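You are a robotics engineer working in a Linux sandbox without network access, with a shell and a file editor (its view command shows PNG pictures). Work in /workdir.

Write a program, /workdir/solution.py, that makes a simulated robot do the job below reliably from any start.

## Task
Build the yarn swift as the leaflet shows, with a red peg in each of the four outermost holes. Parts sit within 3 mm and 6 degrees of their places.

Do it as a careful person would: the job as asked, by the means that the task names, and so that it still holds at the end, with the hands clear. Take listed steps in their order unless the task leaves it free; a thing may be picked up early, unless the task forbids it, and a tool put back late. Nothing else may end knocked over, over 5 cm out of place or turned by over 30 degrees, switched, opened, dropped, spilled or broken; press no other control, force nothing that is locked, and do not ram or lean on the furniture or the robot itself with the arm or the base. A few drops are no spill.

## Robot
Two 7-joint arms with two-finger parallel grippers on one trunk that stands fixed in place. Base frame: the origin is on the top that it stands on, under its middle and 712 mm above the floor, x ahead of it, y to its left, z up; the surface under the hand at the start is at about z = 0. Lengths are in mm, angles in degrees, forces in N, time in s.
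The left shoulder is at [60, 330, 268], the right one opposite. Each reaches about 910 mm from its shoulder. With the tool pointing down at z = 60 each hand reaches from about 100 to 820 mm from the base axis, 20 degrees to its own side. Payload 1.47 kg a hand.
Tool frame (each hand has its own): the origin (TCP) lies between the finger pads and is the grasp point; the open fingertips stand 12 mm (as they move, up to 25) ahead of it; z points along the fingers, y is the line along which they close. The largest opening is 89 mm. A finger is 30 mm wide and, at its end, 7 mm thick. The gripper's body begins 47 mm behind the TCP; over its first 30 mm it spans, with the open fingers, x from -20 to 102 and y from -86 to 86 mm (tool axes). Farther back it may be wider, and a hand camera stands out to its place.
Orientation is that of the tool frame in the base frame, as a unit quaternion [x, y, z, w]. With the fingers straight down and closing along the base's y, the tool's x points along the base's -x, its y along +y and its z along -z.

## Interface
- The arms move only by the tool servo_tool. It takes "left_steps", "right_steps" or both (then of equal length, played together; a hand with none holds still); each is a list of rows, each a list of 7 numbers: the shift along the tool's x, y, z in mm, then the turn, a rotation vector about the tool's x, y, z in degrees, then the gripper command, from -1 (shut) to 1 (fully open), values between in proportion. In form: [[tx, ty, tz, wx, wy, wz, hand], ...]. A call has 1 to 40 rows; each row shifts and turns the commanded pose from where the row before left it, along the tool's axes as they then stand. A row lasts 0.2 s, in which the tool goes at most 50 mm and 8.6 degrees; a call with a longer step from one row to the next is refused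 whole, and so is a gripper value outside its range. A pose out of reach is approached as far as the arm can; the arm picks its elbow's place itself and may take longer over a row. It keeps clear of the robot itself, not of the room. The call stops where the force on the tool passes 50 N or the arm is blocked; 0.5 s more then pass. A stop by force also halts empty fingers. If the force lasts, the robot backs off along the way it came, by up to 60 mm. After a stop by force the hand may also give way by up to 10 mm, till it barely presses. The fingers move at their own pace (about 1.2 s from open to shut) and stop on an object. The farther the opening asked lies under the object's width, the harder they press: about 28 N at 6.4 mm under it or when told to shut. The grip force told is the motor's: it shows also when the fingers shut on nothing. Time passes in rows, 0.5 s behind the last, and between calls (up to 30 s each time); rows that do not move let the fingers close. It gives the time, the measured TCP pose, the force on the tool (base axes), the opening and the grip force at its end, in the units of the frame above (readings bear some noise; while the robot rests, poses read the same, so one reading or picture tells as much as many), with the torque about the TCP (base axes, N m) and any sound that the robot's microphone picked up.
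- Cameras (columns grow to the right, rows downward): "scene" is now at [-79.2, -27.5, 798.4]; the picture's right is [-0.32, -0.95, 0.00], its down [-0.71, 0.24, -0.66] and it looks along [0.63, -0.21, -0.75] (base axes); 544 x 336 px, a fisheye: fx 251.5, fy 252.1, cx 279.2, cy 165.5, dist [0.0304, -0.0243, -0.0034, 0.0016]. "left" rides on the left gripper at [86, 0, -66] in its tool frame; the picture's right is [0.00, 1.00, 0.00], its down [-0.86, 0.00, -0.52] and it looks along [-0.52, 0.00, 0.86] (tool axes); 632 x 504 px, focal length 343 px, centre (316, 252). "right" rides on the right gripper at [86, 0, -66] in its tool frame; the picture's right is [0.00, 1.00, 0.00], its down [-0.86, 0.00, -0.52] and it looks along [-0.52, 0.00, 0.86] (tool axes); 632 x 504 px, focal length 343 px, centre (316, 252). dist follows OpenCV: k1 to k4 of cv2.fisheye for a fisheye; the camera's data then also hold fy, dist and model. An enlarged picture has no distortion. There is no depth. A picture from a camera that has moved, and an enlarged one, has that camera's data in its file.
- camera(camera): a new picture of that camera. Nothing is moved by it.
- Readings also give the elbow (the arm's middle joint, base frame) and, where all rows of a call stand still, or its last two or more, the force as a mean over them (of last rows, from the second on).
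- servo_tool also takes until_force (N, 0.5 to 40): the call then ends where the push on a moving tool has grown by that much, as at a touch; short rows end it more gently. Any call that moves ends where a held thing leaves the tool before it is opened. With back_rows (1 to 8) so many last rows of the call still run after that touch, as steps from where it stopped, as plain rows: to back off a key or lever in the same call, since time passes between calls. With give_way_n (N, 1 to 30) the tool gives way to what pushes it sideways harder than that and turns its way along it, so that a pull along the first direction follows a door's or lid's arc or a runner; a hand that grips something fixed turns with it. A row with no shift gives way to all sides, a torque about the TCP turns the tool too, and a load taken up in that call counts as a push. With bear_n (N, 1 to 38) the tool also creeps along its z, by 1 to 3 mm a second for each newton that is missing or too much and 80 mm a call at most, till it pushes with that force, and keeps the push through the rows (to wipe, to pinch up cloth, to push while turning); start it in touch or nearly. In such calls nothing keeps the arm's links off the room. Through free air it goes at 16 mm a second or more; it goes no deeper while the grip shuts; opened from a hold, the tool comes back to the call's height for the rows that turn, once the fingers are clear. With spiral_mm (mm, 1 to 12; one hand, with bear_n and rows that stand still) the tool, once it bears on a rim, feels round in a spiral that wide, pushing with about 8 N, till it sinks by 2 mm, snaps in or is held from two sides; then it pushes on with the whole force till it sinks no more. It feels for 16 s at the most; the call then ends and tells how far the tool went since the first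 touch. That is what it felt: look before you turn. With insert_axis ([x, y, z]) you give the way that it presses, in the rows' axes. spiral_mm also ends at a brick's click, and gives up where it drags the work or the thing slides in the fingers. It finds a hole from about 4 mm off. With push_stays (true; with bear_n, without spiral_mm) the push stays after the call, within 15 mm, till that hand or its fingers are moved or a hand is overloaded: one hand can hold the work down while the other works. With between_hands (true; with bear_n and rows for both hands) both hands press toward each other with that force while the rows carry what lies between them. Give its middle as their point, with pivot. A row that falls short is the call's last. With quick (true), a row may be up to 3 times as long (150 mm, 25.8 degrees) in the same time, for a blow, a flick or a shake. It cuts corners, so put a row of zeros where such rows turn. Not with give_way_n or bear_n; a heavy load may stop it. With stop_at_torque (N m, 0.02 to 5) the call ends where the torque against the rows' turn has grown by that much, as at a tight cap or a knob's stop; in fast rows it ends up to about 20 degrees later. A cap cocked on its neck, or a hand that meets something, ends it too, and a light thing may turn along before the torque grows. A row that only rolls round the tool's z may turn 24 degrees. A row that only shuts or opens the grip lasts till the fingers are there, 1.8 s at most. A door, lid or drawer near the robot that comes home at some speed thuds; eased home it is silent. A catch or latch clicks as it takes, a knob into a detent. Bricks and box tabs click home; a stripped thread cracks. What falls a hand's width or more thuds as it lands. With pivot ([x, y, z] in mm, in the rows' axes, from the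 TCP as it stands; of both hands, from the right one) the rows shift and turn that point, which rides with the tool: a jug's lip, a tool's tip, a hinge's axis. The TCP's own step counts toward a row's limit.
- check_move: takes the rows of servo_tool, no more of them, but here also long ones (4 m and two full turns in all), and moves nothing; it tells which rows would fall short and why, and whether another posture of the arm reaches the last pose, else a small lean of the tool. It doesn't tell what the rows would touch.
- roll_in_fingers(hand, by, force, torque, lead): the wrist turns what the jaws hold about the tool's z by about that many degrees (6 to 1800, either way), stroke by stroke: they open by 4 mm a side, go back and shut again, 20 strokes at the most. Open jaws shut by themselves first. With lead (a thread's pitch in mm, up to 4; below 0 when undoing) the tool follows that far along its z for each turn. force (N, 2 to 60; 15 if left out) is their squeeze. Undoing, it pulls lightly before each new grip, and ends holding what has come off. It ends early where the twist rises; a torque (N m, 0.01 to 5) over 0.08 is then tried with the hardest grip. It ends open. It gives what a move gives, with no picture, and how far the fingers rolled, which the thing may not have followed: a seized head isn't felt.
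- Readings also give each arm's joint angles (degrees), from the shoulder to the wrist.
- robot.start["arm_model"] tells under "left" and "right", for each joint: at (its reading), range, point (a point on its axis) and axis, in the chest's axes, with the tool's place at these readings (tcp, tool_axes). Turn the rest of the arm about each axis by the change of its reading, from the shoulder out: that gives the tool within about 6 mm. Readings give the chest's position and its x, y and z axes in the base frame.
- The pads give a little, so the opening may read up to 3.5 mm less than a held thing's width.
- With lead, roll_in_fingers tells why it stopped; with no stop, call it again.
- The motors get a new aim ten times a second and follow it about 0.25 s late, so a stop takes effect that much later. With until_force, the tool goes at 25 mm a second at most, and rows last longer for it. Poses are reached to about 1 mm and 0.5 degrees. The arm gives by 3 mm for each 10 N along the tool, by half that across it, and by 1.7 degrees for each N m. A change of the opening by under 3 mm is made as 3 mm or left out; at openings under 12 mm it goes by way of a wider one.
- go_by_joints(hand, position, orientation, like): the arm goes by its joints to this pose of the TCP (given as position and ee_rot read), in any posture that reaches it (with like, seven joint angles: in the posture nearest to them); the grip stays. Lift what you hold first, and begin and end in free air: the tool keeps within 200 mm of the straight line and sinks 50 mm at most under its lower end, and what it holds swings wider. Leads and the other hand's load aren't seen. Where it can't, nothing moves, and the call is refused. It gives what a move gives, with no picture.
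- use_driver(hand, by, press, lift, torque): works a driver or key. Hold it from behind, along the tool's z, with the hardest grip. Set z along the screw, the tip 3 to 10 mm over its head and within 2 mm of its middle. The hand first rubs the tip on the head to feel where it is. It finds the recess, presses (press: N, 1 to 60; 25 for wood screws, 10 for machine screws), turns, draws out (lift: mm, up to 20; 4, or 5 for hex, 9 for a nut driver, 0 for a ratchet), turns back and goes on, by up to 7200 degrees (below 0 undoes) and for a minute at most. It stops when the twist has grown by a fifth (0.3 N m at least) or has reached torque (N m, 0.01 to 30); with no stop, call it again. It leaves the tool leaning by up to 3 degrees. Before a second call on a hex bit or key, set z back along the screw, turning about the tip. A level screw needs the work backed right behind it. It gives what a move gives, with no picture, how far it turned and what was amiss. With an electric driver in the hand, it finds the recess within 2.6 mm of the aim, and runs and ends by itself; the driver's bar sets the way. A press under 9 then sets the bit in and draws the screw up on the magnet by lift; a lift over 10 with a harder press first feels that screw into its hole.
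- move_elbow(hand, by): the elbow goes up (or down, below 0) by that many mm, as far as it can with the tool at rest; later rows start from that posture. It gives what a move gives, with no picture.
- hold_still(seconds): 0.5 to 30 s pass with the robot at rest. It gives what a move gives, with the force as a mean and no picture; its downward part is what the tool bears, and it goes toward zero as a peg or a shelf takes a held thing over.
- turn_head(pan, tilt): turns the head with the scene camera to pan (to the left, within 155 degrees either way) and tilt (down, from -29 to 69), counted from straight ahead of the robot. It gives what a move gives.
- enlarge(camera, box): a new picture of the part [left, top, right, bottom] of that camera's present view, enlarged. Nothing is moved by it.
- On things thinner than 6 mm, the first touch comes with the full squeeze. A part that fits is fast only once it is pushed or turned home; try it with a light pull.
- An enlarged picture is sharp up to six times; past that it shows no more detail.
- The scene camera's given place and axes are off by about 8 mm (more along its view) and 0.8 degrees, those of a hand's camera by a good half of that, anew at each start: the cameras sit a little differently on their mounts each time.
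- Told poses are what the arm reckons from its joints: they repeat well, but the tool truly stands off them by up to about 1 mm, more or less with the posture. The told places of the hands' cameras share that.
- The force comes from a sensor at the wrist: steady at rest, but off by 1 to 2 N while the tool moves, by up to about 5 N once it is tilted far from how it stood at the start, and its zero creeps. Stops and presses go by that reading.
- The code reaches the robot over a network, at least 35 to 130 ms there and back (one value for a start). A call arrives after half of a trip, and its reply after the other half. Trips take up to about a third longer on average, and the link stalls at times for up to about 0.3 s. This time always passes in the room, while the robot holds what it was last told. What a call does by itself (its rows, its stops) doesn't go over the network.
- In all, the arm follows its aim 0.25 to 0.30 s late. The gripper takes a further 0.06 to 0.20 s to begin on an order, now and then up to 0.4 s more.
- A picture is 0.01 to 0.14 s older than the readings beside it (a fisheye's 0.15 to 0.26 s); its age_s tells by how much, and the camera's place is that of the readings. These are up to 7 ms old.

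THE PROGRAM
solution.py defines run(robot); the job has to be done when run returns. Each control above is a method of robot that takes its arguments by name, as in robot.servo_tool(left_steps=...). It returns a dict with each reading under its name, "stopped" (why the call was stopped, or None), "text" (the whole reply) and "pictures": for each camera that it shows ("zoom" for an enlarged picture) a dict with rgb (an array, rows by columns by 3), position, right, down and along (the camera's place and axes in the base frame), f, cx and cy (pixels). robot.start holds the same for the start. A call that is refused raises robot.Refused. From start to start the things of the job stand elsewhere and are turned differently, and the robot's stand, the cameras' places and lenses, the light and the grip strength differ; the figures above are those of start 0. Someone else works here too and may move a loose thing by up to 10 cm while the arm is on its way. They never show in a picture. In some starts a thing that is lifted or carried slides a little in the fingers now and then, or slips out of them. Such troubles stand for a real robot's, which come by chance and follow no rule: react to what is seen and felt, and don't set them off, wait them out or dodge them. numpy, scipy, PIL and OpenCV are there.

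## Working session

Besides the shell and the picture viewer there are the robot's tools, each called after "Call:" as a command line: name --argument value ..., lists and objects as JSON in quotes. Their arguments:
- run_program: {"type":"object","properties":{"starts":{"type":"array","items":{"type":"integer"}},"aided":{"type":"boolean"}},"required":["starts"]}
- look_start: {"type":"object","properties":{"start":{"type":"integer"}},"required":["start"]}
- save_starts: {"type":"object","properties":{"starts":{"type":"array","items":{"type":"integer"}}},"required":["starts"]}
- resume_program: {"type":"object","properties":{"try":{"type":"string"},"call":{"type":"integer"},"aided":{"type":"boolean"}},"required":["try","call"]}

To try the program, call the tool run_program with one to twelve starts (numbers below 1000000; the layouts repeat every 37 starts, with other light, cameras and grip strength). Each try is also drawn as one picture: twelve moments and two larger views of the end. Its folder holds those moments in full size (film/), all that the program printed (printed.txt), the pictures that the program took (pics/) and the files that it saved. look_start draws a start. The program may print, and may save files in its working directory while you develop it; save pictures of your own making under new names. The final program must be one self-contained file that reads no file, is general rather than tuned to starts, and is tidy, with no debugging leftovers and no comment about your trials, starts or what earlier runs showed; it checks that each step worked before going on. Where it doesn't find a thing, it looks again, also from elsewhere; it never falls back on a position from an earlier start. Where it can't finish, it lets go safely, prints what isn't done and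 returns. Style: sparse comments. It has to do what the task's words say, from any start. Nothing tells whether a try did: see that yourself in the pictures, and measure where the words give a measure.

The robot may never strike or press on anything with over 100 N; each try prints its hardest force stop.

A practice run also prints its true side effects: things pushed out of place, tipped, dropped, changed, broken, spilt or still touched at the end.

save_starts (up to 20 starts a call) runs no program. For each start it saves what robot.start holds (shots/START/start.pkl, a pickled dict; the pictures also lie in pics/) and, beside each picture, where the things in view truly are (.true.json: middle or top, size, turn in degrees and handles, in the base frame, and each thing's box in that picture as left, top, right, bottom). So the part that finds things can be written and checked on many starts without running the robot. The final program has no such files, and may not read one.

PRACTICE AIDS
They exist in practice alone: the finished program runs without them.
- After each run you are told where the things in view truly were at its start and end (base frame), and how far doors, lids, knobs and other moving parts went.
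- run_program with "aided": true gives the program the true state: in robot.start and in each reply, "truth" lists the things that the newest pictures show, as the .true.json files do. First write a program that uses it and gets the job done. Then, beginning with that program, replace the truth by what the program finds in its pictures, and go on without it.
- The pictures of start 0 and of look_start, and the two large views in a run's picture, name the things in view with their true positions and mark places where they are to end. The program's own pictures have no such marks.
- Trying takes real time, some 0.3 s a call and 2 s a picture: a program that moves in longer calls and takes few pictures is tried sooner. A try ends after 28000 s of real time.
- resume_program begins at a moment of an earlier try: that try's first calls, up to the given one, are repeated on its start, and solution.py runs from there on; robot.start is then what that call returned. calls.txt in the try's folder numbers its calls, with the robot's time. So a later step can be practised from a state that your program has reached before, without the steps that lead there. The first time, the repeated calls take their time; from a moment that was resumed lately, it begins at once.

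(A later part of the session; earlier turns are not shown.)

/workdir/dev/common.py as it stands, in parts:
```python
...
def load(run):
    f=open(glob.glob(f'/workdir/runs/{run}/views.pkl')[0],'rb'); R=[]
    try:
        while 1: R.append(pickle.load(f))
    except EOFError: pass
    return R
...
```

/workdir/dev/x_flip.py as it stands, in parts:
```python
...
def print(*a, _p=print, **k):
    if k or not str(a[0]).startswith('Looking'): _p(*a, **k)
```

```bash
cd /workdir && cat > dev/joints.py <<'E'
exec(open('/workdir/dev/common.py').read())
for run in sys.argv[1:]:
    R=load(run); Q=np.array([r['readings'][r['arm']+'_joint angles'] for r in R]); E=np.array([r['readings'][r['arm']+'_elbow'] for r in R])
    print(run[9:],'yb %d'%round(R[-1]['board'][1,3],-1),'J3 max %d frac>90 %.2f last %d'%(abs(Q[:,2]).max(),(abs(Q[:,2])>90).mean(),Q[-1,2]),'J1 %d J2 %d'%(abs(Q[:,0]).max(),abs(Q[:,1]).max()),'elbow minx %d minz %d'%(E[:,0].min(),E[:,2].min()),'first',Q[0,:3].round())
E
timeout 500 python dev/joints.py $(ls runs | grep -E "^(035|037|040)")
```

```text
18 yb -300 J3 max 74 frac>90 0.00 last -46 J1 51 J2 57 elbow minx -129 minz 469 first [-51.  -6.   5.]
19 yb -350 J3 max 63 frac>90 0.00 last -51 J1 56 J2 59 elbow minx -165 minz 459 first [-56.   1.   6.]
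20 yb -300 J3 max 81 frac>90 0.00 last -32 J1 61 J2 67 elbow minx -150 minz 427 first [-42.  -9.  -1.]
25 yb -350 J3 max 67 frac>90 0.00 last -34 J1 55 J2 61 elbow minx -175 minz 449 first [-56.   2.   7.]
30 yb -150 J3 max 169 frac>90 0.96 last 148 J1 174 J2 111 elbow minx -227 minz 168 first [-42. -25.  12.]
32 yb -350 J3 max 63 frac>90 0.00 last -43 J1 58 J2 60 elbow minx -170 minz 453 first [-55.  -3.   5.]
33 yb -350 J3 max 69 frac>90 0.00 last -45 J1 54 J2 60 elbow minx -169 minz 452 first [-54.  -0.   7.]
34 yb -350 J3 max 67 frac>90 0.00 last -35 J1 54 J2 56 elbow minx -141 minz 470 first [-54.  -2.   6.]
35 yb -350 J3 max 68 frac>90 0.00 last -49 J1 56 J2 61 elbow minx -169 minz 453 first [-56.   1.   8.]
36 yb -350 J3 max 68 frac>90 0.00 last -51 J1 64 J2 58 elbow minx -152 minz 465 first [-47.  -1.   0.]
37 yb -400 J3 max 64 frac>90 0.00 last -32 J1 65 J2 60 elbow minx -166 minz 445 first [-57.   7.   9.]
39 yb -350 J3 max 65 frac>90 0.00 last -38 J1 62 J2 62 elbow minx -177 minz 446 first [-55.   1.   6.]
40 yb -350 J3 max 67 frac>90 0.00 last -45 J1 54 J2 60 elbow minx -169 minz 456 first [-52.  -3.   4.]
41 yb -350 J3 max 64 frac>90 0.00 last -45 J1 56 J2 58 elbow minx -164 minz 461 first [-55.  -2.   5.]
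43 yb -350 J3 max 67 frac>90 0.00 last -40 J1 62 J2 62 elbow minx -178 minz 444 first [-48.   1.   1.]
44 yb -350 J3 max 68 frac>90 0.00 last -44 J1 55 J2 58 elbow minx -155 minz 463 first [-54.  -1.   6.]
45 yb -300 J3 max 85 frac>90 0.00 last -42 J1 59 J2 58 elbow minx -134 minz 466 first [-50.  -7.   7.]
46 yb -350 J3 max 66 frac>90 0.00 last -48 J1 56 J2 67 elbow minx -192 minz 420 first [-56.   2.   8.]
48 yb -250 J3 max 163 frac>90 0.98 last 148 J1 175 J2 105 elbow minx -226 minz 200 first [-42. -13.   3.]
49 yb -150 J3 max 157 frac>90 0.94 last 147 J1 159 J2 93 elbow minx -181 minz 254 first [-28. -21.   5.]
50 yb -350 J3 max 67 frac>90 0.00 last -43 J1 56 J2 61 elbow minx -169 minz 452 first [-56.   2.   8.]
59 yb -250 J3 max 156 frac>90 0.91 last 148 J1 172 J2 90 elbow minx -224 minz 272 first [-50. -13.  10.]
52 yb -250 J3 max 95 frac>90 0.01 last 28 J1 62 J2 55 elbow minx -130 minz 473 first [-49. -14.   8.]
53 yb -350 J3 max 69 frac>90 0.00 last -53 J1 57 J2 60 elbow minx -170 minz 452 first [-55.  -1.   7.]
54 yb -250 J3 max 95 frac>90 0.01 last 22 J1 60 J2 54 elbow minx -143 minz 481 first [-48. -15.   8.]
55 yb -300 J3 max 81 frac>90 0.00 last -38 J1 63 J2 60 elbow minx -170 minz 453 first [-50.  -7.   6.]
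56 yb -350 J3 max 119 frac>90 0.03 last -44 J1 69 J2 62 elbow minx -179 minz 446 first [-48.  -1.   0.]
57 yb -300 J3 max 85 frac>90 0.00 last -36 J1 56 J2 58 elbow minx -153 minz 461 first [-50.  -7.   7.]
58 yb -150 J3 max 175 frac>90 0.99 last 146 J1 174 J2 112 elbow minx -226 minz 166 first [-42. -24.  12.]
60 yb -350 J3 max 65 frac>90 0.00 last -55 J1 55 J2 63 elbow minx -182 minz 440 first [-55.  -1.   6.]
61 yb -350 J3 max 122 frac>90 0.03 last -39 J1 86 J2 59 elbow minx -162 minz 459 first [-48.  -1.  -1.]
62 yb -350 J3 max 70 frac>90 0.00 last -46 J1 64 J2 61 elbow minx -173 minz 450 first [-47.  -1.   1.]
63 yb -250 J3 max 172 frac>90 0.97 last 149 J1 168 J2 81 elbow minx -199 minz 340 first [-43. -13.   4.]
64 yb -150 J3 max 160 frac>90 0.54 last 19 J1 174 J2 109 elbow minx -226 minz 179 first [-33. -21.   7.]
```

```bash
cd /workdir && ls && wc -l src/*.py && cat src/e_arm.py
```

```text
build.py
dev
ev.sh
lg.sh
mont.py
pics
runs
shots
solution.py
src
src_bak1
src_bak2
src_bak3
src_bak4
src_bak5
src_bak6
start0
tab.py
  133 src/a_geometry.py
  168 src/b_shapes.py
  176 src/c_vision.py
  173 src/d_search.py
  187 src/e_arm.py
  418 src/f_bench.py
  509 src/g_handle.py
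  158 src/h_job.py
   14 src/z_run.py
 1936 total


# ---------------------------------------------------------------- moving

class Trouble(Exception):
    """A step went wrong in a way that another attempt may mend."""


HAND_BODY = [box((-22, 38), (-52, 52), (-75, -47)), box((-32, 32), (-52, 52), (-110, -80)),
             box((-59, -32), (-18, 18), (-126, -84)), box((69, 103), (-15, 15), (-84, -48)),
             box((45, 75), (-7, 7), (-120, -84)),
             post(0, 0, 52, (-220, -120)), post(0, 0, 70, (-330, -230))]
BODY_POINTS = np.vstack([surface(s, s.half[0] / 2 if s.is_round else 13) for s in HAND_BODY])


@cache
def hand_points(opening):
    tip, y = finger_reach(opening), opening / 2
    links = [(x, s * (y + 17 + 31 * t), tip - 38 - 30 * t)
             for x in (-9, 9) for s in (-1, 1) for t in np.linspace(0, 1, 5)]
    return np.vstack([BODY_POINTS, links] + [surface(s, 10) for s in finger_solids(opening)])


def hand_solids(pose, opening):
    links = box((-9, 9), (-opening / 2 - 48, opening / 2 + 48), (-47, -25))
    return [solid.moved(pose) for solid in HAND_BODY + finger_solids(opening) + [links]]


def tool_pose(point, yaw, pitch=0.0):
    """Fingers down with the camera toward yaw; a positive pitch lowers the camera."""
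    return shift(*point) @ turn(z=yaw) @ turn(x=180) @ turn(y=-pitch)


def lifted(pose, height):
    return shift(z=height) @ pose


def column(pose, height):
    return [lifted(pose, z) for z in np.linspace(0, height, int(abs(height) / 15) + 2)]


def backed(pick, distance):
    """The tool drawn back from a grip, as straight up as the open fingers allow."""
    closing = pick[:3, 1]
    return shift(*unit(UP - closing * closing[2]) * distance) @ pick


def is_clear(poses, points, solids, margin):
    """Whether the points keep their margin (one, or one for each pose) from the solids."""
    if len(poses) * len(points) > 5000 and not is_clear(poses, points[::11], solids, margin):
        return False
    cloud = apply(np.array(poses), points)
    margin = np.broadcast_to(margin, len(poses))[:, None]
    low, high = cloud.min(1) - margin, cloud.max(1) + margin
    for solid in solids:
        centre, extent = solid.pose[:3, 3], np.abs(solid.pose[:3, :3]) @ solid.half
        near = ((low < centre + extent) & (high > centre - extent)).all(1)
        if near.any() and (solid.distance(cloud[near]) < margin[near]).any():
            return False
    return True


class Arm:
    def __init__(self, robot, name, readings):
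        self.robot, self.name, self.readings = robot, name, readings
        shoulder = np.add(readings["chest position"], robot.start["arm_model"][name]["point"][0])
        self.base = shoulder * (1, 1, 0)
        self.mount_error = np.zeros(6)
        self.grip_command = 1.0

    @property
    def pose(self):
        axes = Rotation.from_quat(self.readings[f"{self.name}_ee_rot"]).as_matrix()
        return frame(axes, self.readings[f"{self.name}_position"])

    @property
    def opening(self):
        return self.readings[f"{self.name}_opening"]

    def to_polar(self, pose):
        """Azimuth, radius, height, spin and two leans, all reckoned round the arm's base."""
        offset = pose[:3, 3] - self.base
        axes = turn(z=-heading(offset)) @ pose
        lean = unit(np.array([axes[1, 2], -axes[0, 2], 0])) * angle(-UP, axes[:3, 2])
        spin = heading((turn(*-lean) @ axes)[:, 0])
        return np.array([heading(offset), norm(offset[:2]), offset[2], spin, *lean[:2]])

    def from_polar(self, q):
        azimuth, radius, height, spin, *lean = np.moveaxis(np.array(q, float), -1, 0)

        def turns(*vector):
            return Rotation.from_rotvec(np.stack(np.broadcast_arrays(*vector), -1), degrees=True)

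        poses = np.zeros(radius.shape + (4, 4)) + shift(*self.base)
        poses[..., :3, :3] = (turns(0, 0, azimuth) * turns(*lean, 0) * turns(0, 0, spin)
                              * turns(180, 0, 0)).as_matrix()
        poses[..., :3, 3] += turns(0, 0, azimuth).apply(np.stack([radius, 0 * radius, height], -1))
        return poses

    def strain(self, pose):
        """A cost for holding the tool so; infinite where the arm surely cannot."""
        q = self.to_polar(pose)
        wrist = norm((apply(pose, (0, 0, -270)) - self.base)[:2])
        if not 170 < wrist < 700 or q[1] < 85 or abs(q[0]) > 130 or abs(q[3]) > 155:
            return np.inf
        cramped = max(0, np.interp(q[2], (40, 130), (220, 190)) - wrist)
        return (q[3] / 100) ** 4 + max(0, 205 - wrist, wrist - 650) / 12 + cramped / 2

    def sweep(self, start, end, bulge=0.0, lag=0.0):
        """Poses round the base, swinging outward by bulge and spinning early or late by lag."""
        a, b = self.to_polar(start), self.to_polar(end)
        d = b - a
        length = norm(np.r_[np.radians(d[0]) * max(a[1], b[1]), d[1:3]]) + 2 * abs(bulge)
        turning = abs(d[0] + d[3]) + abs(lag) * 2 + norm(d[4:])
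        swing = np.array([0, bulge, 0, lag, 0, 0])
        t = np.linspace(0, 1, 2 * int(max(length / 40, turning / 7)) + 3)[:, None]
        return list(self.from_polar(a + d * t + swing * np.sin(np.pi * t)))

    def row(self, step):
        return [float(v) for v in step] + [self.grip_command]

    def can_follow(self, *paths):
        poses = [self.pose]
        for path in paths:
            poses += path[:-2:len(path) // 16 + 1] + path[-2:]
        rows = [self.row(untwist(inv(a) @ b)) for a, b in zip(poses, poses[1:])]
        try:
            reply = self.robot.check_move(**{f"{self.name}_steps": rows})
        except self.robot.Refused:
            return False
        return "fall short" not in reply["text"]

    def play(self, rows, **options):
        """Returns why the rows were stopped, or None."""
        for i in range(0, len(rows), 40):
            reply = self.robot.servo_tool(**{f"{self.name}_steps": rows[i:i + 40]}, **options)
            self.readings.update(reply)
            if reply["stopped"]:
                return reply["stopped"]
        return None

    def move(self, poses, stride=45.0, touch=None):
        """Follows the poses. With touch (N) it may end early, and tells whether it did."""
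        steps, last = [], self.pose
        for pose in poses:
            step = untwist(inv(last) @ pose)
            n = int(max(norm(step[:3]) / stride, norm(step[3:]) / 8.4)) + 1
            steps += [np.r_[apply(turn(*-step[3:] * i / n), step[:3]), step[3:]] / n
                      for i in range(n)]
            last = pose
        steps = np.vstack([steps, np.zeros((2, 6))])
        # Shifts count in tenths of a mm; what rounding takes from one row goes to the next.
        steps[:, :3] = np.diff(steps[:, :3].cumsum(0).round(1), axis=0, prepend=0)
        options = {"until_force": touch} if touch else {}
        stopped = self.play([self.row(step) for step in steps], **options)
        if stopped and (not touch or "left the tool" in stopped):
            raise Trouble(stopped)
        if not stopped and norm(self.pose[:3, 3] - last[:3, 3]) > 10:
            raise Trouble("the arm fell short")
        return bool(stopped)

    def set_fingers(self, opening):
        self.grip_command = float(np.clip(opening / 44.5 - 1, -1, 1))
        if self.play([self.row(np.zeros(6))]):
            self.play([self.row(np.zeros(6))])

    def shut(self, width):
        self.set_fingers(0)
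        if not width - 5 < self.opening < width + 5:
            raise Trouble("the fingers didn't shut on what they were to take")

    def raise_elbow(self):
        self.readings.update(self.robot.move_elbow(hand=self.name, by=100))

    def view(self, picture):
        return View(picture, self.mount_error, self.pose[:3, 3], self.opening)

    def look(self):
        self.readings.update(self.robot.camera(camera=self.name))
        return self.view(self.readings["pictures"][self.name])

    def zoom(self, view, point, radius):
        """An enlarged view of what lies within the radius of a point."""
        half = np.clip(view.f * radius / norm(point - view.pose[:3, 3]), 45, 240)
        centre = np.clip(view.project(point), half, view.size - half)
        corners = [int(v) for v in (*(centre - half), *(centre + half))]
        return self.view(self.robot.enlarge(camera=self.name, box=corners)["pictures"]["zoom"])
```

```bash
cd /workdir && cat src/f_bench.py
```

```text
# ---------------------------------------------------------------- the bench

FAINT, ENOUGH, SURE = 0.45, 0.58, 0.78  # shares of a shape's edges that the pictures bear out


class Part:
    def __init__(self, name, shape, pose=None):
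        self.name, self.shape, self.pose = name, shape, pose

    @property
    def solids(self):
        return [] if self.pose is None else [s.moved(self.pose) for s in self.shape.solids]

    @property
    def centre(self):
        return self.pose[:3, 3]


def level(pose):
    return shift(*pose[:3, 3]) @ turn(z=heading(pose[:, 0]))


class Seat:
    """A place for a part: on which other part, how placed on that, and how far it slides in."""

    def __init__(self, shape, base, offset, depth=0, beside=()):
        self.shape, self.base, self.offset, self.depth = shape, base, offset, depth
        self.beside = list(beside)

    def turned(self, symmetry):
        return Seat(self.shape, self.base, self.offset @ symmetry, self.depth, self.beside)

    @property
    def pose(self):
        if self.base is None:
            return self.offset
        if self.base.pose is None:
            return None
        pose = level(self.base.pose) @ self.offset
        return lifted(pose, (self.base.pose @ self.offset - pose)[2, 3])

    def is_near(self, part, across=8.0, along=100.0, tilt=20.0):
        if part.shape is not self.shape or part.pose is None or self.pose is None:
            return False
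        off = inv(self.pose if self.base is None else self.base.pose @ self.offset) @ part.pose
        upright = abs(off[2, 2]) if self.shape is COLLAR else off[2, 2]
        return norm(off[:2, 3]) < across and abs(off[2, 3]) < along \
            and upright > np.cos(np.radians(tilt))

    def holds(self, part):
        along = 4.0 if self.shape is PEG else 2.5
        tilt = 8.0 if self.shape is TEAL_ARM else 5.0  # a single peg may tip it
        return self.is_near(part, 4.5, along, tilt) and (self.shape.is_round or abs(
            wrap(heading(part.pose[:, 0]) - heading(self.pose[:, 0]), 180)) < 20)

    def leaning(self):
        """Poses of a pin that stands askew here."""
        tip = shift(z=self.shape.half[2])
        return [self.pose @ inv(tip) @ shift(z=tilt / 3) @ turn(z=way) @ turn(x=tilt) @ tip
                for tilt in range(6, 40, 4) for way in range(0, 360, 10)]


def loose_play(shape):
    """How far a searched pose may be off, in mm and degrees."""
    return 3, 3, 2, 3, 3, 0 if shape.is_round else 2


def is_green(tones):
    return (tones[..., 0] < -0.13) & (tones[..., 1] < -0.05) & (tones[..., 1] > -0.4)


def table_grid(pitch):
    x, y = np.meshgrid(np.arange(0, 520, pitch), np.arange(-1000, 1000, pitch))
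    return np.stack([x, y, np.full(x.shape, MAT_TOP)], -1)


def largest_patch(mask):
    mask = cv2.morphologyEx(mask.astype(np.uint8), cv2.MORPH_OPEN, np.ones((3, 3)))
    count, labels = cv2.connectedComponents(cv2.dilate(mask, np.ones((15, 15))))
    return (labels == np.bincount(labels.ravel(), mask.ravel(), count).argmax()) & (mask > 0)


def mat_from_head(robot):
    """Roughly where the green mat lies."""
    grid = table_grid(5)
    for pan in (0, -35, 35):
        robot.turn_head(pan=pan, tilt=62)
        robot.hold_still(seconds=0.5)
        picture = robot.camera(camera="scene")["pictures"]["scene"]
        axes = np.array([picture[k] for k in ("right", "down", "along")])
        rays = (grid - picture["position"]) @ axes.T
        off_axis = np.arctan2(norm(rays[..., :2]), rays[..., 2])[..., None]
        pixels = unit(rays[..., :2]) * off_axis * picture["f"] + (picture["cx"], picture["cy"])
        rgb = cv2.blur(np.asarray(picture["rgb"], np.float32), (3, 3))
        mat = largest_patch(is_green(log_tones(cv2.remap(rgb, np.float32(pixels), None,
                                                         cv2.INTER_LINEAR))))
        if mat.sum() > 800:
            return grid[mat]
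    raise Trouble("the green mat is not in sight")


def mat_in_views(views):
    """The pose that covers most green, and the share of the mat that is seen green there."""
    grid, found = table_grid(4), []
    for yaw in range(-10, 11):
        turned = shift(265) @ turn(z=yaw) @ shift(-265)
        green = np.zeros(grid.shape[:2], bool)
        for view in views:
            pixels = np.float32(view.project(apply(turned, grid)))
            green |= is_green(cv2.remap(view.tones, pixels, None, cv2.INTER_NEAREST))
        share = cv2.blur(cv2.blur(np.float32(green), (71, 191)), (5, 5))
        centre = apply(turned, grid.reshape(-1, 3)[share.argmax()])
        found.append((shift(*centre[:2]) @ turn(z=yaw), share.max()))
    return max(found, key=lambda result: result[1])


class Bench:
    """What is known of the things on the table, and the means to look at them and move there."""

    def __init__(self, robot):
        self.robot, self.arm, self.held = robot, None, None
        self.parts, self.stack, self.holes = [], [], []
        self.helping = []  # the other hand's solids, while it is over the mat
        self.false_finds, self.setbacks = [], 0

    def start(self):
        readings = dict(self.robot.start)
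        arms = [Arm(self.robot, name, readings) for name in ("left", "right")]
        patch = mat_from_head(self.robot)
        side = np.sign(patch[:, 1].mean())
        self.arm, self.idle = arms if side > 0 else arms[::-1]
        inner_end = side * np.percentile(side * patch[:, 1], 0.5)
        self.board = shift(np.percentile(patch[:, 0], 99) - 138, inner_end + side * 380)
        note('head', self.board[:3, 3])  #D
        self.park_idle_arm(-side)
        self.furnish()
        self.arm.move([lifted(self.arm.pose, max(0, 330 - self.arm.pose[2, 3]))])
        for _ in range(3):
            views = self.survey()
            self.board, share = mat_in_views(views)
            note('mat', untwist(self.board), share)  #D
            self.furnish()
            if share > 0.65 and self.calibrate(views):
                break
        else:
            raise Trouble("the board could not be measured")
        tones = np.vstack([view.tones[is_green(view.tones)] for view in views])
        self.tint = np.median(tones, 0)
        self.list_parts()
        self.take_stock(views)

    def list_parts(self):
        self.foot = foot = Part("bottom foot", BOTTOM_FOOT, self.board @ JIG)
        self.spindle = Part("spindle", SPINDLE, self.board @ SPINDLE_STAND)
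        plain, teal = Part("plain arm", PLAIN_ARM), Part("teal arm", TEAL_ARM)
        self.parts = [foot, Part("cross foot", CROSS_FOOT), self.spindle, Part("collar", COLLAR),
                      plain, teal] + [Part("peg", PEG, self.board @ at) for at in PEG_STANDS]
        self.stack = [Seat(CROSS_FOOT, foot, turn(z=90), 24),
                      Seat(SPINDLE, foot, shift(z=36), 20),
                      Seat(COLLAR, foot, shift(z=23), 68),
                      Seat(PLAIN_ARM, foot, shift(z=ARM_HEIGHT) @ turn(z=45), 46),
                      Seat(TEAL_ARM, plain, turn(z=90), 46)]
        self.holes = [Seat(PEG, bar, shift(side * PEG_HOLES[-1], 0, 40), 15)
                      for bar in (plain, teal) for side in (-1, 1)]

    def park_idle_arm(self, side):
        idle = self.idle
        outward = np.clip(side * (self.board[1, 3] - idle.base[1]) + 720, 0, 250)
        away = idle.to_polar(idle.pose)
        away[1], away[2] = min(away[1], 480), max(away[2], 300)
        away = idle.from_polar(away)
        azimuth = side * np.degrees(np.arcsin(outward / 300))
        self.parked = idle.from_polar((azimuth, 300, 330, 0, 0, 0))
        idle.move([away] + idle.sweep(away, self.parked)[::2])

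    def furnish(self):
        """The things that stay put: table and mat, stands, leaflet, walls, the robot itself."""
        def on_board(solids):
            return [solid.moved(self.board) for solid in solids]

        self.ground = [box((-1500, 1500), (-1500, 1500), (-200, 0))]
        self.ground += on_board([box((-140, 140), (-380, 380), (-100, MAT_TOP))])
        self.stands = [Seat(PEG, None, self.board @ at, 15) for at in PEG_STANDS]
        self.stands.append(Seat(SPINDLE, None, self.board @ SPINDLE_STAND, 22))
        self.blocks = on_board(
            [Solid(shift(*stand[:2, 3], 14), (12, 12, 8)) for stand in PEG_STANDS] +
            [Solid(shift(*SPINDLE_STAND[:2, 3], 17), (13, 13, 11))] +
            [box((-6, 46), (s * 98, s * 117), (6, 16)) for s in (-1, 1)])
        self.fixtures = on_board([Solid(shift(145) @ turn(y=28) @ shift(8, 0, 152), (8, 213, 152))])
        self.fixtures += [post(-15, 0, 50, (0, 90)), post(-25, 0, 50, (90, 800))]
        self.keep_out = on_board([box((270, 600), (-1500, 1500), (170, 900)),
                                  box((370, 600), (-1500, 1500), (0, 900)),
                                  box((240, 600), (-212, 212), (0, 120)),
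                                  box((-600, 600), (890, 1200), (0, 900))])
        self.keep_out.append(post(-10, 0, 61, (0, 95)))
        for x, y, _ in (self.arm.base, self.idle.base):
            self.fixtures += [post(x, y, 63, (0, 12)), post(x, y, 47, (0, 330)),
                              box((x - 150, x), (y - 35, y + 35), (0, 80))]
            self.keep_out += [post(x, y, 69, (0, 330)),
                              box((x - 150, x + 80), (y - 35, y + 35), (34, 90))]
        if self.idle.pose[2, 3] < 400:
            self.keep_out.append(box((-300, 105), (-90, 90), (-500, 15)).moved(self.idle.pose))

    def things(self, *but):
        return self.blocks + [s for part in self.parts if part not in but for s in part.solids]

    def hiding(self, *but):
        return self.things(*but) + self.fixtures + self.helping

    def obstacles(self, *but):
        return self.things(*but) + self.fixtures + self.keep_out

    def routes(self, start, end, points, solids, floor=0.0):
        """Ways up, round the arm's base and down again, the lowest first."""
        lowest = max(start[2, 3], floor)
        rooms = [solid.distance(apply(start, points)).min() for solid in solids]
        untouched = [solid for solid, room in zip(solids, rooms) if room > 0]
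        solids = [solid.grown(min(0, room - 3)) if solid in self.keep_out else solid
                  for solid, room in zip(solids, rooms)]
        for margin, rise in itertools.product((15, 7), (0, 20, 45, 75, 110, 160, 220)):
            a = lifted(start, lowest + rise - start[2, 3])
            b = lifted(end, max(0, lowest + rise - end[2, 3]))
            if not (is_clear(column(start, a[2, 3] - start[2, 3]), points, untouched, 0.0)
                    and is_clear(column(end, b[2, 3] - end[2, 3]), points, solids, 1.0)):
                continue
            for lag, bulge in itertools.product((0, 35, -35), (0, 40, -40, 90, -90, -170)):
                sweep = self.arm.sweep(a, b, bulge, lag)
                steps = np.arange(len(sweep))
                margins = np.minimum(margin, 2 + 5 * np.minimum(steps, steps[::-1]))
                if is_clear(sweep, points, solids + self.ground, margins) and (
                        bulge == lag == 0 or np.isfinite(max(map(self.arm.strain, sweep[1:-1])))):
                    yield sweep[::2] + [end]

    def free_routes(self, end, opening):
        start = self.arm.pose
        floor = 200 if norm(start[:2, 3] - end[:2, 3]) > 60 else 0
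        return self.routes(start, end, hand_points(opening), self.obstacles() + self.helping, floor)

    def travel(self, routes, onward, stride):
        """Takes the first route that the arm can follow and go on from; tells if there is one."""
        for path in itertools.islice(routes, 8):
            if self.arm.can_follow(path, onward):
                self.arm.move(path, stride)
                return True
        note('no way')  #D
        return False

    def go(self, end):
        return (np.isfinite(self.arm.strain(end))
                and self.travel(self.free_routes(end, self.arm.opening), [], 45))

    def survey(self, x=115, spin=None, span=330):
        """Views from above along the board; with a spin, from the side."""
        spots = [apply(self.board, (x, y, 330)) for y in np.linspace(-span, span, 3 + span // 200)]
        if self.arm.pose[1, 3] > self.board[1, 3]:
            spots.reverse()
        self.arm.set_fingers(89)
        views = [self.arm.look() for spot in spots
                 if self.go(tool_pose(spot, heading(spot - self.arm.base) + spin if spin else 0))]
        if not views:
            raise Trouble("the hand can't get to where it sees the board")
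        return views

    def calibrate(self, views):
        """Finds the camera's mount error and the board from the mat's outline and grid."""
        views, error = list(views), self.arm.mount_error
        for y, spin in ((60, 110), (0, 0), (-60, -110)):
            spot = apply(self.board, (40, y, 200))
            if self.go(tool_pose(spot, heading(spot - self.arm.base) + spin)):
                if not spin:
                    self.arm.raise_elbow()
                views.append(self.arm.look())
        outline = [(MAT_EDGE, np.eye(4)), (BOTTOM_FOOT, JIG)] + [(PEG, p) for p in PEG_STANDS]

        def refine(guess, shapes, reaches):
            def layout(x):
                error[:] = (guess + x)[:6]
                board = self.board @ twist((guess + x)[6:])
                return [(view, shape, board @ at, ()) for view in views for shape, at in shapes]
            return guess + adjust(layout, (3, 3, 8, 0.5, 0.5, 0.5, 8, 8, 0, 0, 0, 1), reaches)

        for _ in range(3):
            x = refine(np.zeros(12), outline, (22, 10, 4, 1.5))
            x = refine(x, [(MAT_GRID, np.eye(4))], (1.5, 1.5))
            board = self.board @ twist(x[6:])
            shares = [support([(view, MAT_GRID, board, ())]) for view in views]
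            rim = support([(view, MAT_EDGE, board, ()) for view in views])
            note('cal', x, untwist(board), np.array(shares), '%.2f' % rim)  #D
            if sorted(shares)[1] > 0.3 and rim > 0.3:
                self.board = board
                self.furnish()
                return True
        return False

    def follow_board(self, views):
        """The board lies loose: if it was pushed, all that is on it is looked for further on."""
        board, others = self.board, self.hiding()
        for shape, reaches in ((MAT_EDGE, (20, 8, 3, 1)), (MAT_GRID, (1.5, 1.5))):
            share, motion = fit([(shape, board, others)], views, board, (6, 6, 0, 0, 0, 1), reaches)
            board = motion @ board
        note('board', '%.2f' % share, moved(self.board, board))  #D
        if share > 0.35:
            for part in self.parts:
                if part.pose is not None:
                    part.pose = board @ inv(self.board) @ part.pose
            self.board = board
            self.furnish()

    def fits(self, part, guesses, views, sigma=None, pivot=None):
        """The support and the pose found near each guess, the best first."""
        shape, others = part.shape, self.hiding(part)
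        sigma = sigma or ((3, 3, 1.5, 1.5, 1.5, 0) if shape.is_round else (3, 3, 1.5, 0.7, 1, 2))
        found = []
        for guess in guesses:
            share, motion = fit([(shape, guess, others)], views,
                                guess if pivot is None else pivot, sigma)
            found.append((share, motion @ guess))
        return sorted(found, key=lambda result: -result[0])

    def locate(self, part, guesses, views, sigma=None, pivot=None, least=ENOUGH):
        """Takes the pose near the guesses that the views bear out best; gives its support, or 0."""
        for share, pose in self.fits(part, guesses, views, sigma, pivot)[:1]:
            note('locate' if share > least else 'MISS', part.name, [v.id for v in views], len(guesses), '%.2f' % share, moved(guesses[0] if part.pose is None else part.pose, pose), truth(part, pose))  #D
            if share > least:
                part.pose = pose
                return share
        return 0.0

    def track(self, part, views):
        return part.pose is not None and self.locate(part, [part.pose], views)

    def inspect(self, part, guess, far_views):
        """Looks from near by, if the hand gets there, whether a part lies as guessed."""
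        arm, centre, views = self.arm, guess[:3, 3], []
        offset = (centre - arm.base) * (1, 1, 0)
        x, y, _ = arm.base + unit(offset) * np.clip(norm(offset), 220, 620)
        for aside, spin in itertools.product((0, 100), (45, -45, 0, 110, -110)):
            spot = np.array([min(x + aside, self.board[0, 3] + 115), y, 200])
            if len(views) < 2 and self.go(tool_pose(spot, heading(spot - arm.base) + spin)):
                views.append(arm.zoom(arm.look(), centre, part.shape.half.max() + 25))
        return self.locate(part, [guess, guess @ turn(x=180)], views or far_views,
                           loose_play(part.shape), least=0.68)

    def find(self, part, views):
        """Searches the views for a part: first where it belongs, then however it may lie."""
        shape = part.shape
        seats = [seat for seat in self.stack + self.holes + self.stands
                 if seat.shape is shape and seat.pose is not None
                 and not any(map(seat.is_near, self.parts))]
        yaws = range(-15, 16, 3) if shape is PLAIN_ARM else (0,)
        if self.locate(part, [seat.pose @ turn(z=yaw) for seat in seats for yaw in yaws], views):
            return
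        twins = [solid for other in self.parts if other.shape.colour == shape.colour
                 for solid in other.solids]
        evidence = [Evidence(view, shape.colour, self.tint, self.things(), self.fixtures + twins)
                    for view in views]
        corners = np.array([(-90, -650), (600, 650)]) + (0, self.board[1, 3])
        guesses = search(shape, evidence, lying(shape, evidence, *corners))
        if shape is PEG:
            guesses += search(shape, evidence, [pose for seat in seats for pose in seat.leaning()])
        if shape is not COLLAR:
            guesses += [guess @ turn(x=180) for guess in guesses]
        if shape is SPINDLE:
            guesses += search_by_top(shape, evidence, *corners)
        bearers = self.hiding() + self.ground
        found = [(share, pose) for share, pose in self.fits(part, guesses, views, loose_play(shape))
                 if share > 0.35 and not is_clear([pose], shape.body, bearers, 8)
                 and is_clear([pose], np.zeros((1, 3)), self.keep_out, -10)]
        for _ in range(min(3, len(found))):
            share, pose = max(((share - self.doubt(shape, pose), pose) for share, pose in found),
                              key=lambda result: result[0])
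            note('find', part.name, len(guesses), '%.2f' % share, truth(part, pose))  #D
            if share > SURE and shape is not SPINDLE:
                part.pose = pose
            if part.pose is not None or share < 0.2 or self.inspect(part, pose, views):
                return
            self.false_finds.append((shape, pose))

    def doubt(self, shape, pose):
        return 0.3 * any(other is shape and norm(place[:3, 3] - pose[:3, 3]) < 8
                         for other, place in self.false_finds)

    def forget(self, part):
        self.false_finds.append((part.shape, part.pose))
        part.pose = None

    def is_mounted(self, part):
        """Whether a part is on the hub, or stands in a hole or a stand, however badly."""
        return norm((part.centre - self.foot.centre)[:2]) < 8 or any(
            seat.is_near(part, 30, 20, 42) for seat in self.holes + self.stands)

    def is_filled(self, seat):
        return any(seat.holds(part) for part in self.parts if part is not self.held)

    def steps_done(self):
        return max((n for n, seat in enumerate(self.stack, 1) if self.is_filled(seat)), default=0)

    def built_parts(self):
        pegs = [part for part in self.parts
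                if part is not self.held and any(hole.holds(part) for hole in self.holes)]
        return self.parts[:self.steps_done() + 1] + pegs

    def loose_parts(self):
        built = self.built_parts()
        return [part for part in self.parts if part not in built]

    def take_stock(self, views):
        """Measures all parts anew. Those built in under the arms may be hidden, but can't leave."""
        self.follow_board(views)
        done = self.steps_done()
        captive = self.parts[:min(done + 1, 4)] if done else []
        lost = [part for part in self.parts if not self.track(part, views) and part not in captive]
        for part in lost:
            part.pose = None
        for part in lost:
            self.find(part, views)
```

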